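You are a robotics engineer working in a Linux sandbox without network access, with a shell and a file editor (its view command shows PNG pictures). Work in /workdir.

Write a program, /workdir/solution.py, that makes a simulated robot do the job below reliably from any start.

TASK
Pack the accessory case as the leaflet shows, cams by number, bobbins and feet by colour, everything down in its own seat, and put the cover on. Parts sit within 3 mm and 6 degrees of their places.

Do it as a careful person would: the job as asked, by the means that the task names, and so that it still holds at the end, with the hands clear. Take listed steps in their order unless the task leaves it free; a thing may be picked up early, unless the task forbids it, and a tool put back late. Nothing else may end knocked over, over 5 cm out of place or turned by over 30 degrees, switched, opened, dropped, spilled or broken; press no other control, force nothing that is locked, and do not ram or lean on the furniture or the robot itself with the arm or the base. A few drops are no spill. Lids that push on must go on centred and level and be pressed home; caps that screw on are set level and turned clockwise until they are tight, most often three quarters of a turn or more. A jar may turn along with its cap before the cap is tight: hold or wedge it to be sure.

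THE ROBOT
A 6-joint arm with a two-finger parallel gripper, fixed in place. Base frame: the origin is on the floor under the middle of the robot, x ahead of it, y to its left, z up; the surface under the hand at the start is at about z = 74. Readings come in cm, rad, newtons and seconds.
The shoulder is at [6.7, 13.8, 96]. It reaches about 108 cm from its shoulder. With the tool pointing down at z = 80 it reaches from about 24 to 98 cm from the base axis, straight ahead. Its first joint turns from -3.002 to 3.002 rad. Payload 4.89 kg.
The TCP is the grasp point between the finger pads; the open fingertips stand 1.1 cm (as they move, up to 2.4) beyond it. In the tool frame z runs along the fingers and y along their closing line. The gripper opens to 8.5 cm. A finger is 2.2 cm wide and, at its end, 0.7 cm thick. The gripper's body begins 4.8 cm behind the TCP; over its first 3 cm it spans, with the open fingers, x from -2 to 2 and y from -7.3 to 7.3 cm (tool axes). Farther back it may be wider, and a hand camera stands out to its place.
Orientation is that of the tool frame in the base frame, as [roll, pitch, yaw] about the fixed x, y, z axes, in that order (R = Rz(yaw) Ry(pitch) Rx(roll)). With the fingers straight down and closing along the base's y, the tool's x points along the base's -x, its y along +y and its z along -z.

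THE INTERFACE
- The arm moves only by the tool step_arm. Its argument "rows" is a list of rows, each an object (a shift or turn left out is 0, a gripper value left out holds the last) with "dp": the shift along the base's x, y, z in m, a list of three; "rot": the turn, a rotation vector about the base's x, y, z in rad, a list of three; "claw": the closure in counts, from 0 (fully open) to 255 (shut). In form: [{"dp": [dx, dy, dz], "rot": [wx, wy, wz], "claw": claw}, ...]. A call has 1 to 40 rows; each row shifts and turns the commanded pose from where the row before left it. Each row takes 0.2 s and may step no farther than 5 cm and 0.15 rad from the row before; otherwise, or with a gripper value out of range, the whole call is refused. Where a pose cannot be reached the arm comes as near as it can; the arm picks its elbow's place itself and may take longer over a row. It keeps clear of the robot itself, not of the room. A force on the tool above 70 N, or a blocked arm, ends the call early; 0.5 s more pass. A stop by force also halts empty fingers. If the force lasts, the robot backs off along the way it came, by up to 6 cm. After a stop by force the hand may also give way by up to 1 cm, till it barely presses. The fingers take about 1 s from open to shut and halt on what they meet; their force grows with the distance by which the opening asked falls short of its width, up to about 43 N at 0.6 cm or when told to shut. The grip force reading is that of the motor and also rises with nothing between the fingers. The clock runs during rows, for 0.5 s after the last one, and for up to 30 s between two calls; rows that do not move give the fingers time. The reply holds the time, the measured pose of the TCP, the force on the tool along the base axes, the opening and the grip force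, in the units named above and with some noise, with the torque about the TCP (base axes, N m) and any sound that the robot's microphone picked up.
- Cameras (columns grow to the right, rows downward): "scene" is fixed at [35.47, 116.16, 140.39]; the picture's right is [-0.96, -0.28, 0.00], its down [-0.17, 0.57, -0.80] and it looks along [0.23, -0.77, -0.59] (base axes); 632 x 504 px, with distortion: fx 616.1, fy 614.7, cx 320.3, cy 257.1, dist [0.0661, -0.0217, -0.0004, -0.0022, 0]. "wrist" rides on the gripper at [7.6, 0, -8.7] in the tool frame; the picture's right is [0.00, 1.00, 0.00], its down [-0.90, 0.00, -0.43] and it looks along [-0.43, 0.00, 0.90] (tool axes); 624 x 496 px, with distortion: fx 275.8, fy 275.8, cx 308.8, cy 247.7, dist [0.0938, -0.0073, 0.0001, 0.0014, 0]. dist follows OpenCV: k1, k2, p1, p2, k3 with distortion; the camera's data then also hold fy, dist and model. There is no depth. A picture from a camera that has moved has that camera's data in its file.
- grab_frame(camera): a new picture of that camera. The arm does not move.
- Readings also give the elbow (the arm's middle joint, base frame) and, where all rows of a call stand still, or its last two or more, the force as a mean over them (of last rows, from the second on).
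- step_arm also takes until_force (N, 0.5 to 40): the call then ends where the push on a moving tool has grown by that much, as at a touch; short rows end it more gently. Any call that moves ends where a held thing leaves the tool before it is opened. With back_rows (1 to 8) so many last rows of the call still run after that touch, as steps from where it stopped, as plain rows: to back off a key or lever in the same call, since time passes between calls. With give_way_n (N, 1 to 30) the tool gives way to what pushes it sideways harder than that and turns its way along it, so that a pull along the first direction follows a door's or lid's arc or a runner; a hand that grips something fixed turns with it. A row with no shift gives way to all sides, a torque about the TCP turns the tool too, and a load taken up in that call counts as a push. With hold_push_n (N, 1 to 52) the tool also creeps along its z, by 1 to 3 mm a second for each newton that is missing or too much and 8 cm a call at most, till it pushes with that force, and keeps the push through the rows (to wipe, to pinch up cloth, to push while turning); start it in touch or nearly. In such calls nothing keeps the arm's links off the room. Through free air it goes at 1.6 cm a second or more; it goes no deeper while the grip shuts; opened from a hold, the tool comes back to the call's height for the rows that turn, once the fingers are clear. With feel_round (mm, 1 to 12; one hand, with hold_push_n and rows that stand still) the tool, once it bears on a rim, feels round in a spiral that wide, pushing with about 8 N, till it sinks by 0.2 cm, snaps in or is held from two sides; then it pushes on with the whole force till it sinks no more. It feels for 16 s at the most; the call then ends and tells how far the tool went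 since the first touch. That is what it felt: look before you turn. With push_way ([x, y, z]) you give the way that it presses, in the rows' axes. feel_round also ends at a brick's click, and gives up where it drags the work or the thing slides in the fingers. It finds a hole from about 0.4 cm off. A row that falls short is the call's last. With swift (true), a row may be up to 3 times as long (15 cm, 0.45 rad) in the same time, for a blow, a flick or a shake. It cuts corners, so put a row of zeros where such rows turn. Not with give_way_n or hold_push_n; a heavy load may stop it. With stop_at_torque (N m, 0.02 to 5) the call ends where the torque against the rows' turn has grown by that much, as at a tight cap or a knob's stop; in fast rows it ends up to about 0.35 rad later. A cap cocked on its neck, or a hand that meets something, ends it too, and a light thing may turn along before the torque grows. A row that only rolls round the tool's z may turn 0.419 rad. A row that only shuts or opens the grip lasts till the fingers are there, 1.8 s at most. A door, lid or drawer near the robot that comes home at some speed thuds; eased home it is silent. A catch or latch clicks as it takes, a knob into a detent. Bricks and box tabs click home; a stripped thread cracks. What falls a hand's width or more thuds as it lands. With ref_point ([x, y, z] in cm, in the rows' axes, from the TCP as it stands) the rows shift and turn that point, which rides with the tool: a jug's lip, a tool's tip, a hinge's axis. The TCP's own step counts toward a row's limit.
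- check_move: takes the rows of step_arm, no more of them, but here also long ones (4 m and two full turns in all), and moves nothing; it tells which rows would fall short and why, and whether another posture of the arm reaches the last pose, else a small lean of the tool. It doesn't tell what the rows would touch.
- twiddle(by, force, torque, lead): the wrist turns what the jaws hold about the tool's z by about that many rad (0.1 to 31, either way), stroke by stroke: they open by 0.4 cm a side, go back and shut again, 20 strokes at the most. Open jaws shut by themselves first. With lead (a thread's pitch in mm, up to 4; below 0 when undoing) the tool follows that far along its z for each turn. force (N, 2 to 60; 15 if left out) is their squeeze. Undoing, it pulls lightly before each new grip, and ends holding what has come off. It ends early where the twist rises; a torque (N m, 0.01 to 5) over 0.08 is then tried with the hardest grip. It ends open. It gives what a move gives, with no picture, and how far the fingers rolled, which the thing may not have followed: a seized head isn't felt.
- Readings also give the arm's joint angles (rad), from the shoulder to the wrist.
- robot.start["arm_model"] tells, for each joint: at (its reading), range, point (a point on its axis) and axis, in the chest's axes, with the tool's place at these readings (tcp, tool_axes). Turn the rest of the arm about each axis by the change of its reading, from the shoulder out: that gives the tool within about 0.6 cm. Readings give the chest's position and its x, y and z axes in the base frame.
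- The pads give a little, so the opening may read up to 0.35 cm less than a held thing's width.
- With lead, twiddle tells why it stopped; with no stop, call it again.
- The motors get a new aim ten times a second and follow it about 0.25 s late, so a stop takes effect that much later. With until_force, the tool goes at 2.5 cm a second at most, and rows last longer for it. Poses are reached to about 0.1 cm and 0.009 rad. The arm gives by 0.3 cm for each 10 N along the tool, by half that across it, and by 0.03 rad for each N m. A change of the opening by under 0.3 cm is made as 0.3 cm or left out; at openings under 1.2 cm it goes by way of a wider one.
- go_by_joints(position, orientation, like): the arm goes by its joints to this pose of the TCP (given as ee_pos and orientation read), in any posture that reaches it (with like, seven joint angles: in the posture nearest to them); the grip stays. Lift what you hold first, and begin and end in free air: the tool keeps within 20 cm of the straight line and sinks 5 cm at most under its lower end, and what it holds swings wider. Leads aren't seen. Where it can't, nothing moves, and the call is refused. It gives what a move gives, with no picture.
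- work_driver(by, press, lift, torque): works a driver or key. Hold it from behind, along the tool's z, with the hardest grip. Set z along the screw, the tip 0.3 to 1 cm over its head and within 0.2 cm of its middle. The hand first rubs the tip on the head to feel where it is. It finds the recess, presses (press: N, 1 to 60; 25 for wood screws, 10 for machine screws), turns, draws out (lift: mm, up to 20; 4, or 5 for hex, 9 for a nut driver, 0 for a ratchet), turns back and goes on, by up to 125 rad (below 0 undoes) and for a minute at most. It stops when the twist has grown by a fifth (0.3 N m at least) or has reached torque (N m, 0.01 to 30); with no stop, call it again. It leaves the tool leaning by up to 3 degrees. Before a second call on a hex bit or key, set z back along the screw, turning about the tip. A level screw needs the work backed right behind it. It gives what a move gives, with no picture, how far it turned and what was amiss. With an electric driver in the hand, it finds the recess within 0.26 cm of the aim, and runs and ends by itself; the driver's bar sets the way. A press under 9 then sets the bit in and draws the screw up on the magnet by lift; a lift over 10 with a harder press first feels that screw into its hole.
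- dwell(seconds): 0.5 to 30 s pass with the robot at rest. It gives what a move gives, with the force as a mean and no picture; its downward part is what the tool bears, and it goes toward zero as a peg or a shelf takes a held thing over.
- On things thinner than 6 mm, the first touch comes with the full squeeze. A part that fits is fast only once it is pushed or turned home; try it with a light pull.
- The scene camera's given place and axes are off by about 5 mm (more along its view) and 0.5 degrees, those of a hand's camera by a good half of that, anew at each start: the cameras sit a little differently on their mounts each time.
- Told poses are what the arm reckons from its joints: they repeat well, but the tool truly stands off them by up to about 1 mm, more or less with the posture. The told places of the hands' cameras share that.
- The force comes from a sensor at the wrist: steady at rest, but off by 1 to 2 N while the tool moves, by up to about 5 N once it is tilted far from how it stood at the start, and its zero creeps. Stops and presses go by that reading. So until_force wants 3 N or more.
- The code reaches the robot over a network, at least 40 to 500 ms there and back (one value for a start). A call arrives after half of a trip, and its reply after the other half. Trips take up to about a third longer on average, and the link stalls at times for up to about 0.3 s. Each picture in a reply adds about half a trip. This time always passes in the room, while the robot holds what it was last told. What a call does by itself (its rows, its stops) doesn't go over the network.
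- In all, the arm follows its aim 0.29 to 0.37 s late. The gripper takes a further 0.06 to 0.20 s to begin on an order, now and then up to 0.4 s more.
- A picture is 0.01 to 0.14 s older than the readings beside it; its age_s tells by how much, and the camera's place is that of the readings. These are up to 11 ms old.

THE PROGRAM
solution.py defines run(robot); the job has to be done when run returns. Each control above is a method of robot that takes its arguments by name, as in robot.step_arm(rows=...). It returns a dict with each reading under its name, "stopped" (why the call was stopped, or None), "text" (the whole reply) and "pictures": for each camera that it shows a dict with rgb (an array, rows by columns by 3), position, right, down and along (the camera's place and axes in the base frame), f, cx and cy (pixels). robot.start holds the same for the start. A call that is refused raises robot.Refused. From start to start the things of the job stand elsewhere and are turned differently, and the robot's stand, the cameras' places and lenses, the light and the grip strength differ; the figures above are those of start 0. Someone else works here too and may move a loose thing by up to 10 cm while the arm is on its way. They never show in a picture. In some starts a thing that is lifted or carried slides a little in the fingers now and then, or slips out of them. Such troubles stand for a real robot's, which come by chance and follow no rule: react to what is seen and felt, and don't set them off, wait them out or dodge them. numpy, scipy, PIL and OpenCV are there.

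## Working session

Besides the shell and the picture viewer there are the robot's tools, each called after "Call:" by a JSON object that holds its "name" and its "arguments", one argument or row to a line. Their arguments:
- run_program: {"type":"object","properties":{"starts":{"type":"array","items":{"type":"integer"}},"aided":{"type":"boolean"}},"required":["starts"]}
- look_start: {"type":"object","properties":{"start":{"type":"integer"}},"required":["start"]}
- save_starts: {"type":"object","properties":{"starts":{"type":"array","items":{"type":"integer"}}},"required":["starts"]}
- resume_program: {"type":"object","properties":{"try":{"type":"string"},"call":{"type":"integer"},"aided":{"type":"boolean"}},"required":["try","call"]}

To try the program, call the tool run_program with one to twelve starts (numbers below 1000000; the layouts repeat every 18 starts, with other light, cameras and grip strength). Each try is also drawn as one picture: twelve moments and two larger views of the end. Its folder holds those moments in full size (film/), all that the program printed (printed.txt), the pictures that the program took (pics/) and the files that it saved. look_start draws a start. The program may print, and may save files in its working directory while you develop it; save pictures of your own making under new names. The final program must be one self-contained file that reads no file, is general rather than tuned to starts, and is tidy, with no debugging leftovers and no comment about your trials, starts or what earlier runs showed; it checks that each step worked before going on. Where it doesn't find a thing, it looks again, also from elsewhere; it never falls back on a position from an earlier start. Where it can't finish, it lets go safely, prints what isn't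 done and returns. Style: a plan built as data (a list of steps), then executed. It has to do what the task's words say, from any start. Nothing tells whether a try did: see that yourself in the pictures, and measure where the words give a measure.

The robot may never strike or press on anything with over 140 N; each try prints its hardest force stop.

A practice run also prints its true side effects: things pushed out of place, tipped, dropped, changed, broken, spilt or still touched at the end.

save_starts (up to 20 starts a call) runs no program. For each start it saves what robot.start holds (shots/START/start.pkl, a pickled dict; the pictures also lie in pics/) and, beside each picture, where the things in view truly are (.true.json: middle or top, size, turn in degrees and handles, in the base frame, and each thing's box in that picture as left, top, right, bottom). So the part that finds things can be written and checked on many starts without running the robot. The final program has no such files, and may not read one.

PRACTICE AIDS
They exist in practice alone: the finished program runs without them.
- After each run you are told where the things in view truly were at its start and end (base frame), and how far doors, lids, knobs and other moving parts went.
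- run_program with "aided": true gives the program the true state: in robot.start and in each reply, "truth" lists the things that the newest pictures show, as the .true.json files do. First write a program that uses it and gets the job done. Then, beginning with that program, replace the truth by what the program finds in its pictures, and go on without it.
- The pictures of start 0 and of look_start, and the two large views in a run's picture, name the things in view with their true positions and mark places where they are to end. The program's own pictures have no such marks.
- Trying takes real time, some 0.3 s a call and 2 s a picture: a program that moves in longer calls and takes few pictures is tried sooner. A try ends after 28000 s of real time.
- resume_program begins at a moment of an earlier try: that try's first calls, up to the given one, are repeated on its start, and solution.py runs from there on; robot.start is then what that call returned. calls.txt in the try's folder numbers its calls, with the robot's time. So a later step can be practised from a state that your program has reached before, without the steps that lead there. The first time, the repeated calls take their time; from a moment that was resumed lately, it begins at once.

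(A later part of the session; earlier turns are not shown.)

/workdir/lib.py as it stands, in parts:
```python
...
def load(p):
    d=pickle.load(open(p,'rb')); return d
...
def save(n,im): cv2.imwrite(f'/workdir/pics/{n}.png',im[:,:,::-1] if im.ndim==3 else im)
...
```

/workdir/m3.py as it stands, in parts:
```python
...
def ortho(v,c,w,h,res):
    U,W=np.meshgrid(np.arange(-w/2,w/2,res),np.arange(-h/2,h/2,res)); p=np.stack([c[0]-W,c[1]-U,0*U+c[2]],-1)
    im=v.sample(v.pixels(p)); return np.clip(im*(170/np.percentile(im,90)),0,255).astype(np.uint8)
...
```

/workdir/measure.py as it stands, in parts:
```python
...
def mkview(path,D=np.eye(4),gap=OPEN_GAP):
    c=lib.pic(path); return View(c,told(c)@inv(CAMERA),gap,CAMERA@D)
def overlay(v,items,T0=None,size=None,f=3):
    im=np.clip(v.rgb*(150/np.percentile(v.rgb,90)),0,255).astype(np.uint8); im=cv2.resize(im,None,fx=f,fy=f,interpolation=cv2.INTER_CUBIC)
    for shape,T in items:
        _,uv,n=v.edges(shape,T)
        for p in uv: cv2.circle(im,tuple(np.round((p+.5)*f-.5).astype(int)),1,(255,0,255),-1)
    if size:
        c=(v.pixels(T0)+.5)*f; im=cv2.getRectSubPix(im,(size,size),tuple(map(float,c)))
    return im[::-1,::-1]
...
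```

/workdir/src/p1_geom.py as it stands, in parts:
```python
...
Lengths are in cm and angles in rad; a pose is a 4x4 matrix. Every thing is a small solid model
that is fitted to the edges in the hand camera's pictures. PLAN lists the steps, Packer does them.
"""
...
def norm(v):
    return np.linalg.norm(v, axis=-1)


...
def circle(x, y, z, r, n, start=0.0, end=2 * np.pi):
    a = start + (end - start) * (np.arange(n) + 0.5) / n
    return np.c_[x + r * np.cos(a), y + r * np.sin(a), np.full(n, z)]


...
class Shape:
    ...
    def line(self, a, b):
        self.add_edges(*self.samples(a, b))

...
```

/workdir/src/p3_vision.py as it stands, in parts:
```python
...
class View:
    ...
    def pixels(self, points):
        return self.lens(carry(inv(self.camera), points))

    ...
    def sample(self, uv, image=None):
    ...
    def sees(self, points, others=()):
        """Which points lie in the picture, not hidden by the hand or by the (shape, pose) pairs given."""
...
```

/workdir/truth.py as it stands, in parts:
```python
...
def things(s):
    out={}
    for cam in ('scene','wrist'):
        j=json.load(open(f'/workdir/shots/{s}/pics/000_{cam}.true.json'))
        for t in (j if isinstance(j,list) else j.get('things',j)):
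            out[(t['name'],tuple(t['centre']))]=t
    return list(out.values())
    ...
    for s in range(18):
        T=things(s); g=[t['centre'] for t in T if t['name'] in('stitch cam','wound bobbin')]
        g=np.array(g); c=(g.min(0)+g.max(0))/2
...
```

```bash
cd /workdir && head -62 runs/008_start0/printed.txt | sed 's/\[[-0-9., ]*\] *$//' | cut -c1-150
```

```text
cmd [0. 0. 0.] got [-0.2 -0.4 -0.3] err [-0.2 -0.4 -0.3] [-2.  1. -0.] [0.401, 0.675, 0.0, 1.401, 2.077, 1.573, -1.169] 
cmd [0. 0. 0.] got [-0.2 -0.4 -0.3] err [-0.2 -0.4 -0.3] [-2.  1. -0.] [0.401, 0.675, 0.0, 1.401, 2.077, 1.573, -1.169] 
cmd [0. 0. 0.] got [-0.2 -0.4 -0.3] err [-0.2 -0.4 -0.3] [-2.  1. -0.] [0.401, 0.675, 0.0, 1.401, 2.077, 1.573, -1.169] 
axis 0
cmd [0.25 0.   0.  ] got [-0.2 -0.4 -0.3] err [-0.5 -0.4 -0.3] [-2.  1. -0.] [0.401, 0.675, 0.0, 1.401, 2.077, 1.573, -1.169] 
cmd [0.5 0.  0. ] got [-0.2 -0.4 -0.3] err [-0.7 -0.4 -0.3] [-2.  1. -0.] [0.401, 0.675, 0.0, 1.401, 2.077, 1.573, -1.169] 
cmd [0.75 0.   0.  ] got [-0.2 -0.4 -0.3] err [-1.  -0.4 -0.3] [-2.  1. -0.] [0.401, 0.675, 0.0, 1.401, 2.077, 1.573, -1.169] 
cmd [1. 0. 0.] got [ 0.7 -0.1 -0.5] err [-0.3 -0.1 -0.5] [-2.  1. -0.] [0.401, 0.677, 0.0, 1.398, 2.073, 1.573, -1.169] 
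cmd [1.25 0.   0.  ] got [ 0.7 -0.1 -0.5] err [-0.6 -0.1 -0.5] [-2.  1. -0.] [0.401, 0.677, 0.0, 1.398, 2.075, 1.573, -1.169] 
cmd [1.5 0.  0. ] got [ 0.7 -0.1 -0.5] err [-0.8 -0.1 -0.5] [-2.  1. -0.] [0.401, 0.677, 0.0, 1.398, 2.075, 1.573, -1.169] 
cmd [1.75 0.   0.  ] got [ 0.7 -0.1 -0.5] err [-1.1 -0.1 -0.5] [-2.  1. -0.] [0.401, 0.677, 0.0, 1.398, 2.075, 1.573, -1.169] 
cmd [2. 0. 0.] got [ 0.7 -0.1 -0.5] err [-1.3 -0.1 -0.5] [-2.  1. -0.] [0.401, 0.677, 0.0, 1.398, 2.075, 1.573, -1.169] 
cmd [1.75 0.   0.  ] got [ 0.7 -0.1 -0.5] err [-1.1 -0.1 -0.5] [-2.  1. -0.] [0.401, 0.677, 0.0, 1.398, 2.075, 1.573, -1.169] 
cmd [1.5 0.  0. ] got [ 0.7 -0.1 -0.5] err [-0.8 -0.1 -0.5] [-2.  1. -0.] [0.401, 0.677, 0.0, 1.398, 2.075, 1.573, -1.169] 
cmd [1.25 0.   0.  ] got [ 0.7 -0.1 -0.5] err [-0.6 -0.1 -0.5] [-2.  1. -0.] [0.401, 0.677, 0.0, 1.398, 2.075, 1.573, -1.169] 
cmd [1. 0. 0.] got [ 0.7 -0.1 -0.5] err [-0.3 -0.1 -0.5] [-2.  1. -0.] [0.401, 0.677, 0.0, 1.398, 2.075, 1.573, -1.169] 
cmd [0.75 0.   0.  ] got [ 0.7 -0.1 -0.5] err [-0.1 -0.1 -0.5] [-2.  1. -0.] [0.401, 0.677, 0.0, 1.398, 2.075, 1.573, -1.169] 
cmd [0.5 0.  0. ] got [-0.2 -0.5 -0.2] err [-0.7 -0.5 -0.2] [-2.  1. -0.] [0.401, 0.675, 0.0, 1.401, 2.077, 1.573, -1.169] 
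cmd [0.25 0.   0.  ] got [-0.2 -0.5 -0.2] err [-0.5 -0.5 -0.2] [-2.  1. -0.] [0.401, 0.675, 0.0, 1.401, 2.077, 1.573, -1.169] 
cmd [0. 0. 0.] got [-0.2 -0.5 -0.2] err [-0.2 -0.5 -0.2] [-2.  1. -0.] [0.401, 0.675, 0.0, 1.401, 2.077, 1.573, -1.169] 
axis 1
cmd [0.   0.25 0.  ] got [-0.2 -0.5 -0.2] err [-0.2 -0.7 -0.2] [-2.  1. -0.] [0.401, 0.675, 0.0, 1.401, 2.077, 1.573, -1.169] 
cmd [0.  0.5 0. ] got [-0.2 -0.5 -0.2] err [-0.2 -1.  -0.2] [-2.  1. -0.] [0.401, 0.675, 0.0, 1.401, 2.077, 1.573, -1.169] 
cmd [0.   0.75 0.  ] got [-0.2 -0.5 -0.2] err [-0.2 -1.2 -0.2] [-2.  1. -0.] [0.401, 0.675, 0.0, 1.401, 2.077, 1.573, -1.169] 
cmd [0. 1. 0.] got [-0.5  0.5 -0.4] err [-0.5 -0.5 -0.4] [-2.  1. -0.] [0.403, 0.675, 0.0, 1.401, 2.075, 1.573, -1.168] 
cmd [0.   1.25 0.  ] got [-0.5  0.4 -0.4] err [-0.5 -0.8 -0.4] [-2.  1. -0.] [0.403, 0.675, 0.0, 1.401, 2.075, 1.573, -1.168] 
cmd [0.  1.5 0. ] got [-0.5  0.4 -0.4] err [-0.5 -1.1 -0.4] [-2.  1. -0.] [0.403, 0.675, 0.0, 1.401, 2.075, 1.573, -1.168] 
cmd [0.   1.75 0.  ] got [-0.5  0.4 -0.4] err [-0.5 -1.3 -0.4] [-2.  1. -0.] [0.403, 0.675, 0.0, 1.401, 2.075, 1.573, -1.168] 
cmd [0. 2. 0.] got [-0.5  0.4 -0.4] err [-0.5 -1.6 -0.4] [-2.  1. -0.] [0.403, 0.675, 0.0, 1.401, 2.075, 1.573, -1.168] 
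cmd [0.   1.75 0.  ] got [-0.5  0.4 -0.4] err [-0.5 -1.3 -0.4] [-2.  1. -0.] [0.403, 0.675, 0.0, 1.401, 2.075, 1.573, -1.168] 
cmd [0.  1.5 0. ] got [-0.5  0.4 -0.4] err [-0.5 -1.1 -0.4] [-2.  1. -0.] [0.403, 0.675, 0.0, 1.401, 2.075, 1.573, -1.168] 
cmd [0.   1.25 0.  ] got [-0.5  0.4 -0.4] err [-0.5 -0.8 -0.4] [-2.  1. -0.] [0.403, 0.675, 0.0, 1.401, 2.075, 1.573, -1.168] 
cmd [0. 1. 0.] got [-0.5  0.4 -0.4] err [-0.5 -0.6 -0.4] [-2.  1. -0.] [0.403, 0.675, 0.0, 1.401, 2.075, 1.573, -1.168] 
cmd [0.   0.75 0.  ] got [-0.5  0.4 -0.4] err [-0.5 -0.3 -0.4] [-2.  1. -0.] [0.403, 0.675, 0.0, 1.401, 2.075, 1.573, -1.168] 
cmd [0.  0.5 0. ] got [-0.5  0.4 -0.4] err [-0.5 -0.1 -0.4] [-2.  1. -0.] [0.403, 0.675, 0.0, 1.401, 2.075, 1.573, -1.168] 
cmd [0.   0.25 0.  ] got [-0.4 -0.6 -0.2] err [-0.4 -0.9 -0.2] [-2.  1. -0.] [0.401, 0.675, 0.0, 1.401, 2.077, 1.573, -1.169] 
cmd [0. 0. 0.] got [-0.4 -0.5 -0.2] err [-0.4 -0.5 -0.2] [-2.  1. -0.] [0.401, 0.675, 0.0, 1.401, 2.077, 1.573, -1.169] 
axis 2
cmd [0.   0.   0.25] got [-0.4 -0.6 -0.2] err [-0.4 -0.6 -0.5] [-2.  1. -0.] [0.401, 0.675, 0.0, 1.401, 2.077, 1.573, -1.169] 
cmd [0.  0.  0.5] got [-0.2 -0.5  0.9] err [-0.2 -0.5  0.4] [-2.  1. -0.] [0.401, 0.674, 0.0, 1.401, 2.073, 1.573, -1.169] 
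cmd [0.   0.   0.75] got [-0.2 -0.5  0.9] err [-0.2 -0.5  0.1] [-2.  1. -0.] [0.401, 0.674, 0.0, 1.401, 2.073, 1.573, -1.169] 
cmd [0. 0. 1.] got [-0.2 -0.5  0.9] err [-0.2 -0.5 -0.1] [-2.  1. -0.] [0.401, 0.674, 0.0, 1.401, 2.073, 1.573, -1.169] 
cmd [0.   0.   1.25] got [-0.2 -0.5  0.9] err [-0.2 -0.5 -0.4] [-2.  1. -0.] [0.401, 0.674, 0.0, 1.401, 2.073, 1.573, -1.169] 
cmd [0.  0.  1.5] got [-0.2 -0.5  0.9] err [-0.2 -0.5 -0.6] [-2.  1. -0.] [0.401, 0.674, 0.0, 1.401, 2.073, 1.573, -1.169] 
cmd [0.   0.   1.75] got [-0.1 -0.6  1.8] err [-0.1 -0.6  0. ] [-2.  1. -0.] [0.401, 0.672, 0.0, 1.4, 2.072, 1.573, -1.169] 
cmd [0. 0. 2.] got [-0.1 -0.6  1.7] err [-0.1 -0.6 -0.3] [-2.  1. -0.] [0.401, 0.672, 0.0, 1.4, 2.072, 1.573, -1.169] 
cmd [0.   0.   1.75] got [-0.1 -0.6  1.7] err [-0.1 -0.6 -0.1] [-2.  1. -0.] [0.401, 0.672, 0.0, 1.4, 2.072, 1.573, -1.169] 
cmd [0.  0.  1.5] got [-0.1 -0.6  1.7] err [-0.1 -0.6  0.2] [-2.  1. -0.] [0.401, 0.672, 0.0, 1.4, 2.072, 1.573, -1.169] 
cmd [0.   0.   1.25] got [-0.2 -0.8  0.6] err [-0.2 -0.8 -0.7] [-2.  1. -0.] [0.401, 0.674, 0.0, 1.401, 2.073, 1.573, -1.169] 
cmd [0. 0. 1.] got [-0.2 -0.8  0.6] err [-0.2 -0.8 -0.4] [-2.  1. -0.] [0.401, 0.674, 0.0, 1.401, 2.073, 1.573, -1.169] 
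cmd [0.   0.   0.75] got [-0.2 -0.8  0.6] err [-0.2 -0.8 -0.2] [-2.  1. -0.] [0.401, 0.674, 0.0, 1.401, 2.073, 1.573, -1.169] 
cmd [0.  0.  0.5] got [-0.2 -0.8  0.6] err [-0.2 -0.8  0.1] [-2.  1. -0.] [0.401, 0.674, 0.0, 1.401, 2.073, 1.573, -1.169] 
cmd [0.   0.   0.25] got [-0.2 -0.8  0.6] err [-0.2 -0.8  0.3] [-2.  1. -0.] [0.401, 0.674, 0.0, 1.401, 2.073, 1.573, -1.169] 
cmd [0. 0. 0.] got [-0.2 -0.5 -0.3] err [-0.2 -0.5 -0.3] [-2.  1. -0.] [0.401, 0.675, 0.0, 1.403, 2.077, 1.573, -1.169] 
down
cmd [ 0.  0. -3.] got [-0.2 -0.4 -3.3] err [-0.2 -0.4 -0.3] [-2.  1. -0.] [0.401, 0.679, 0.0, 1.405, 2.082, 1.573, -1.169] 
cmd [ 0.  0. -6.] got [-0.3 -0.5 -6.2] err [-0.3 -0.5 -0.2] [-2.  1. -0.] [0.401, 0.682, 0.0, 1.407, 2.087, 1.573, -1.169] 
cmd [ 0.  0. -9.] got [-0.2 -0.5 -9.1] err [-0.2 -0.5 -0.1] [-2.  1. -0.] [0.401, 0.684, 0.0, 1.408, 2.093, 1.573, -1.169] 
cmd [  0.   0. -12.] got [  0.2  -0.6 -12.1] err [ 0.2 -0.6 -0.1] [-2.  1. -0.] [0.401, 0.689, 0.0, 1.412, 2.1, 1.573, -1.169] 
cmd [  0.   0. -15.] got [ -0.1  -0.4 -15. ] err [-0.1 -0.4 -0. ] [-2.  1. -0.] [0.401, 0.693, 0.0, 1.414, 2.105, 1.573, -1.169] 
cmd [  0.   0. -18.] got [  0.   -0.6 -17.8] err [ 0.  -0.6  0.2] [-2.  1. -0.] [0.401, 0.696, 0.0, 1.415, 2.112, 1.573, -1.169] 
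cmd [  0.   0. -21.] got [  0.   -0.4 -20.8] err [ 0.  -0.4  0.2] [-2.  1. -0.] [0.401, 0.7, 0.0, 1.419, 2.117, 1.573, -1.169] 
```

```bash
cd /workdir && cat > /tmp/m.py <<'E'
import sys; sys.path.insert(0,'/workdir')
from measure import *
import pickle,glob
P,T,D=pickle.load(open('tray5.pkl','rb'))
def orth(v,c,half=2.2,n=300):
    g=(np.arange(n)+.5)/n*2*half-half; U,V=np.meshgrid(g,-g)
    p=np.array(c)+U[...,None]*np.array([0,-1,0])+V[...,None]*np.array([1,0,0])
    im=cv2.remap(v.rgb,v.pixels(p).astype(np.float32),None,cv2.INTER_CUBIC)
    return np.clip(im*1.3,0,255).astype(np.uint8)
vs=[mkview(f'runs/005_start0/cams{k}.pkl',D) for k in range(5)]
o=np.array([.05,.075,.11])
r1=[];
for c in [(71,15.5),(64.5,22.5),(64.5,8.5),(58,15.5),(71,22.5)]:
    c=np.r_[c,76.6]+o
    v=min(vs,key=lambda v:norm(v.camera[:3,3]-c)+(0 if v.sees(circle(*c,1.7,8)).all() else 100))
    r1.append(orth(v,c))
vl=[mkview(f'runs/005_start0/lowc{k}.pkl',D) for k in range(3)]
r2=[cv2.resize(overlay(v,[],np.array([64.5,15.5,76]),800,3),(500,500))[100:400] for v in vl]
r3=[]
for n,c in (('oil',(82.1,12,77.8)),('tube',(83.7,2.8,77.7)),('reel',(78.3,36.9,77.3))):
    for k in (0,2):
        r3.append(cv2.resize(overlay(mkview(f'runs/005_start0/{n}{k}.pkl',D),[],np.array(c),450,3),(250,250)))
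lib.save('t',np.vstack([np.hstack(r1),np.hstack(r2),np.hstack(r3)]))
for s in range(18):
    d=lib.load(f'shots/{s}/start.pkl'); print(s,d['ee_pos'],d['orientation'],d['joint angles'],d['chest position'],d['finger_gap'])
E
python3 /tmp/m.py
```

```text
0 [56.36, 10.92, 106.58] [3.141, 0.0, -3.142] [-0.051, 0.031, 0.0, 1.737, 1.768, 1.571, -0.049] [-0.0, 0.03, 96.01] 8.53
1 [42.14, 26.99, 107.06] [-3.141, 0.0, -3.141] [0.34, -0.131, 0.0, 1.878, 1.747, 1.571, 0.34] [0.0, 0.01, 95.99] 8.52
2 [40.71, 45.26, 109.69] [3.141, 0.0, -3.14] [0.679, 0.152, 0.0, 1.524, 1.676, 1.571, 0.677] [0.01, 0.01, 96.01] 8.51
3 [54.99, 10.65, 100.38] [3.142, 0.0, -3.142] [-0.058, 0.038, 0.0, 1.894, 1.932, 1.571, -0.058] [0.01, -0.01, 96.02] 8.52
4 [40.12, 44.1, 102.7] [3.141, -0.002, -3.14] [0.668, 0.155, 0.0, 1.703, 1.857, 1.571, 0.668] [-0.0, 0.0, 95.99] 8.51
5 [52.9, 18.47, 104.5] [-3.141, 0.0, 3.142] [0.106, 0.016, 0.0, 1.808, 1.822, 1.571, 0.106] [0.01, 0.01, 96.01] 8.53
6 [40.55, 25.7, 107.74] [3.141, 0.002, -3.14] [0.323, -0.187, 0.0, 1.906, 1.723, 1.573, 0.321] [0.02, -0.01, 96.02] 8.52
7 [46.07, -10.74, 107.2] [-3.14, 0.0, -3.14] [-0.59, -0.225, 0.0, 1.951, 1.726, 1.571, -0.592] [-0.01, -0.01, 95.99] 8.51
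8 [49.74, 26.45, 101.04] [-3.14, 0.0, -3.14] [0.279, 0.058, 0.0, 1.857, 1.913, 1.573, 0.278] [-0.01, 0.0, 96.01] 8.5
9 [55.84, 4.89, 106.91] [3.141, 0.0, 3.141] [-0.173, -0.005, 0.0, 1.766, 1.759, 1.571, -0.173] [0.0, 0.01, 96.01] 8.53
10 [55.24, 9.61, 108.93] [3.139, 0.003, 3.141] [-0.079, -0.014, 0.0, 1.723, 1.71, 1.569, -0.077] [0.0, 0.01, 96.0] 8.5
11 [56.96, -20.48, 107.86] [3.142, 0.0, -3.14] [-0.628, 0.106, 0.0, 1.623, 1.73, 1.571, -0.63] [0.0, -0.0, 96.0] 8.52
12 [54.63, 13.38, 105.51] [-3.14, 0.0, 3.142] [0.0, 0.01, 0.0, 1.785, 1.796, 1.573, 0.0] [-0.0, -0.01, 95.99] 8.52
13 [34.36, 54.53, 99.31] [-3.141, 0.0, 3.142] [0.871, 0.311, 0.0, 1.597, 1.908, 1.571, 0.873] [0.0, -0.02, 96.01] 8.53
14 [46.45, -21.41, 104.77] [-3.141, 0.0, -3.142] [-0.784, -0.101, 0.0, 1.913, 1.81, 1.573, -0.784] [0.02, 0.0, 96.0] 8.52
15 [29.09, 46.07, 109.59] [3.14, 0.0, 3.142] [0.843, 0.019, 0.0, 1.672, 1.693, 1.569, 0.843] [0.01, 0.0, 95.99] 8.53
16 [53.65, -17.42, 101.82] [3.141, 0.0, -3.141] [-0.618, 0.042, 0.0, 1.852, 1.894, 1.571, -0.618] [0.01, -0.01, 95.99] 8.51
17 [53.94, 15.17, 101.56] [3.14, -0.002, -3.138] [0.035, 0.033, 0.0, 1.868, 1.899, 1.569, 0.033] [0.0, 0.02, 96.0] 8.52
```

View /workdir/pics/t.png

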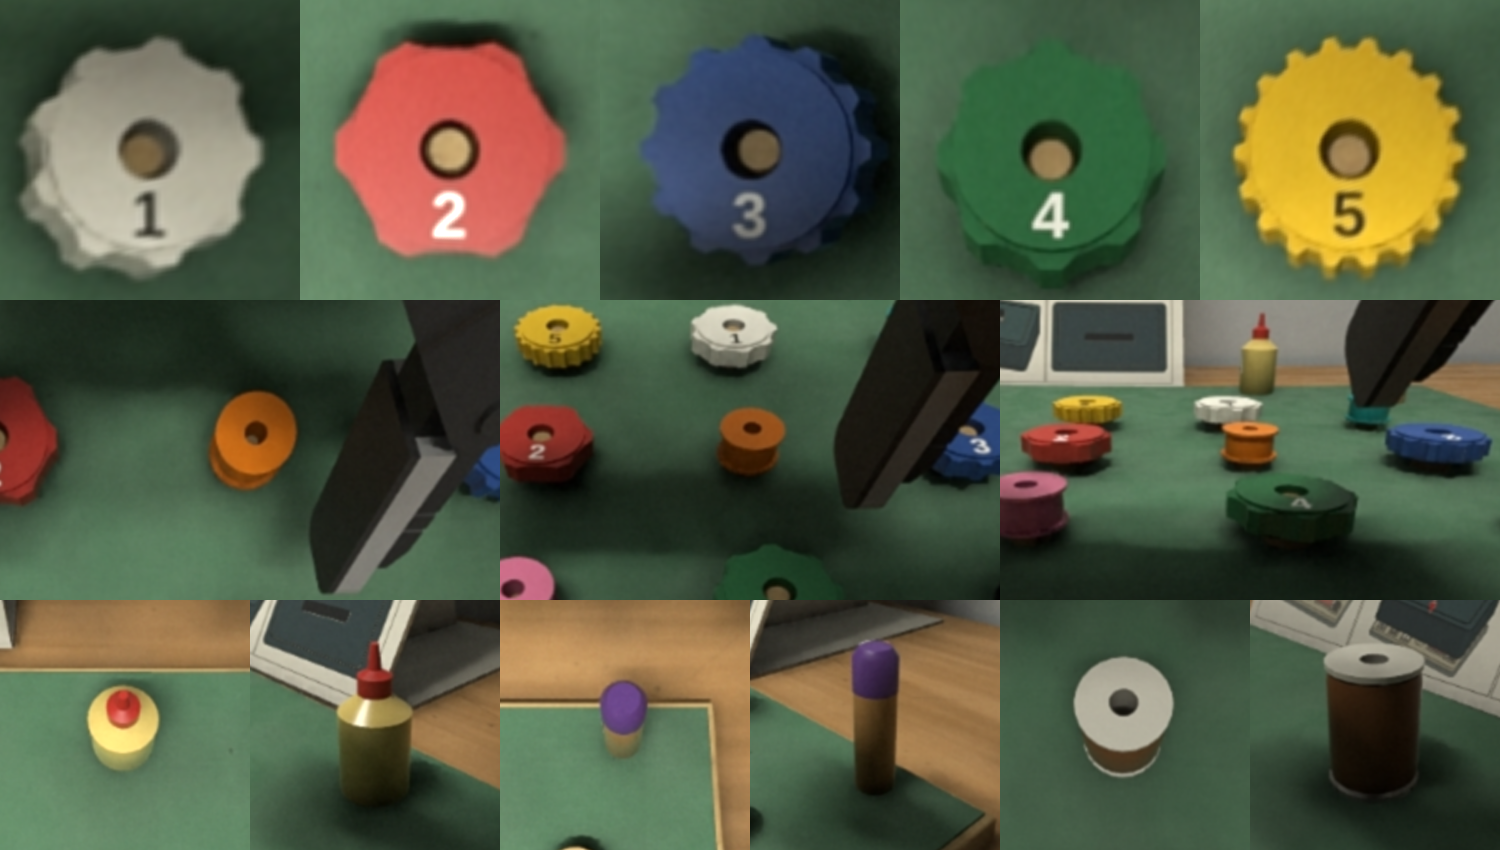

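```bash
cd /workdir && cat > /tmp/m.py <<'E'
import sys; sys.path.insert(0,'/workdir')
from measure import *
import pickle,glob,truth
P,T,D=pickle.load(open('tray5.pkl','rb'))
vs=[mkview(f'runs/005_start0/cams{k}.pkl',D) for k in range(5)]
o=np.array([.05,.075,.11])
for c in [(71,15.5),(64.5,22.5),(64.5,8.5),(58,15.5),(71,22.5)]:
    c=np.r_[c,76.55]+o
    v=min(vs,key=lambda v:norm(v.camera[:3,3]-c)+(0 if v.sees(circle(*c,1.7,8)).all() else 100))
    s=v.sample(v.pixels(circle(*c,1.58,256))); f=abs(np.fft.rfft(s,axis=0)).sum(1); print(np.argsort(-f[5:])[:3]+5, np.median(v.sample(v.pixels(circle(*c,1.,64))),0))
ims=[]
for s in (0,8,9,16,13,2):
    d=lib.load(f'shots/{s}/start.pkl')
    T=truth.things(s); g=np.array([t['centre'] for t in T if t['name'] in('stitch cam','wound bobbin')]); c=(g.min(0)+g.max(0))/2+(5.5,23.5,0)
    im=lib.ortho(d['pictures']['wrist'],(c[0]+40,c[1]+75,82),(0,-1,0),(-1,0,0),150,70,0.2)
    for y in range(-70,71,10): cv2.line(im,(int((75-y)*5),0),(int((75-y)*5),350),(255,255,0) if y==0 else (90,90,255),1)
    for x in range(-30,41,10): cv2.line(im,(0,int((40-x)*5)),(750,int((40-x)*5)),(255,255,0) if x==0 else (90,90,255),1)
    cv2.putText(im,'%d %s'%(s,(d['pictures']['wrist']['position']-c).round()),(5,20),0,.6,(255,255,0),2)
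    ims.append(im)
lib.save('t',np.vstack([np.hstack(ims[i:i+2]) for i in range(0,6,2)]))
E
python3 /tmp/m.py
```

```text
[ 9  8 27] [132.345 129.905 114.458]
[ 6  5 18] [169.266  75.888  68.324]
[12 13 10] [38.273 50.964 76.861]
[7 8 9] [37.115 79.1   47.167]
[18 17 54] [167.075 135.376  31.779]
```

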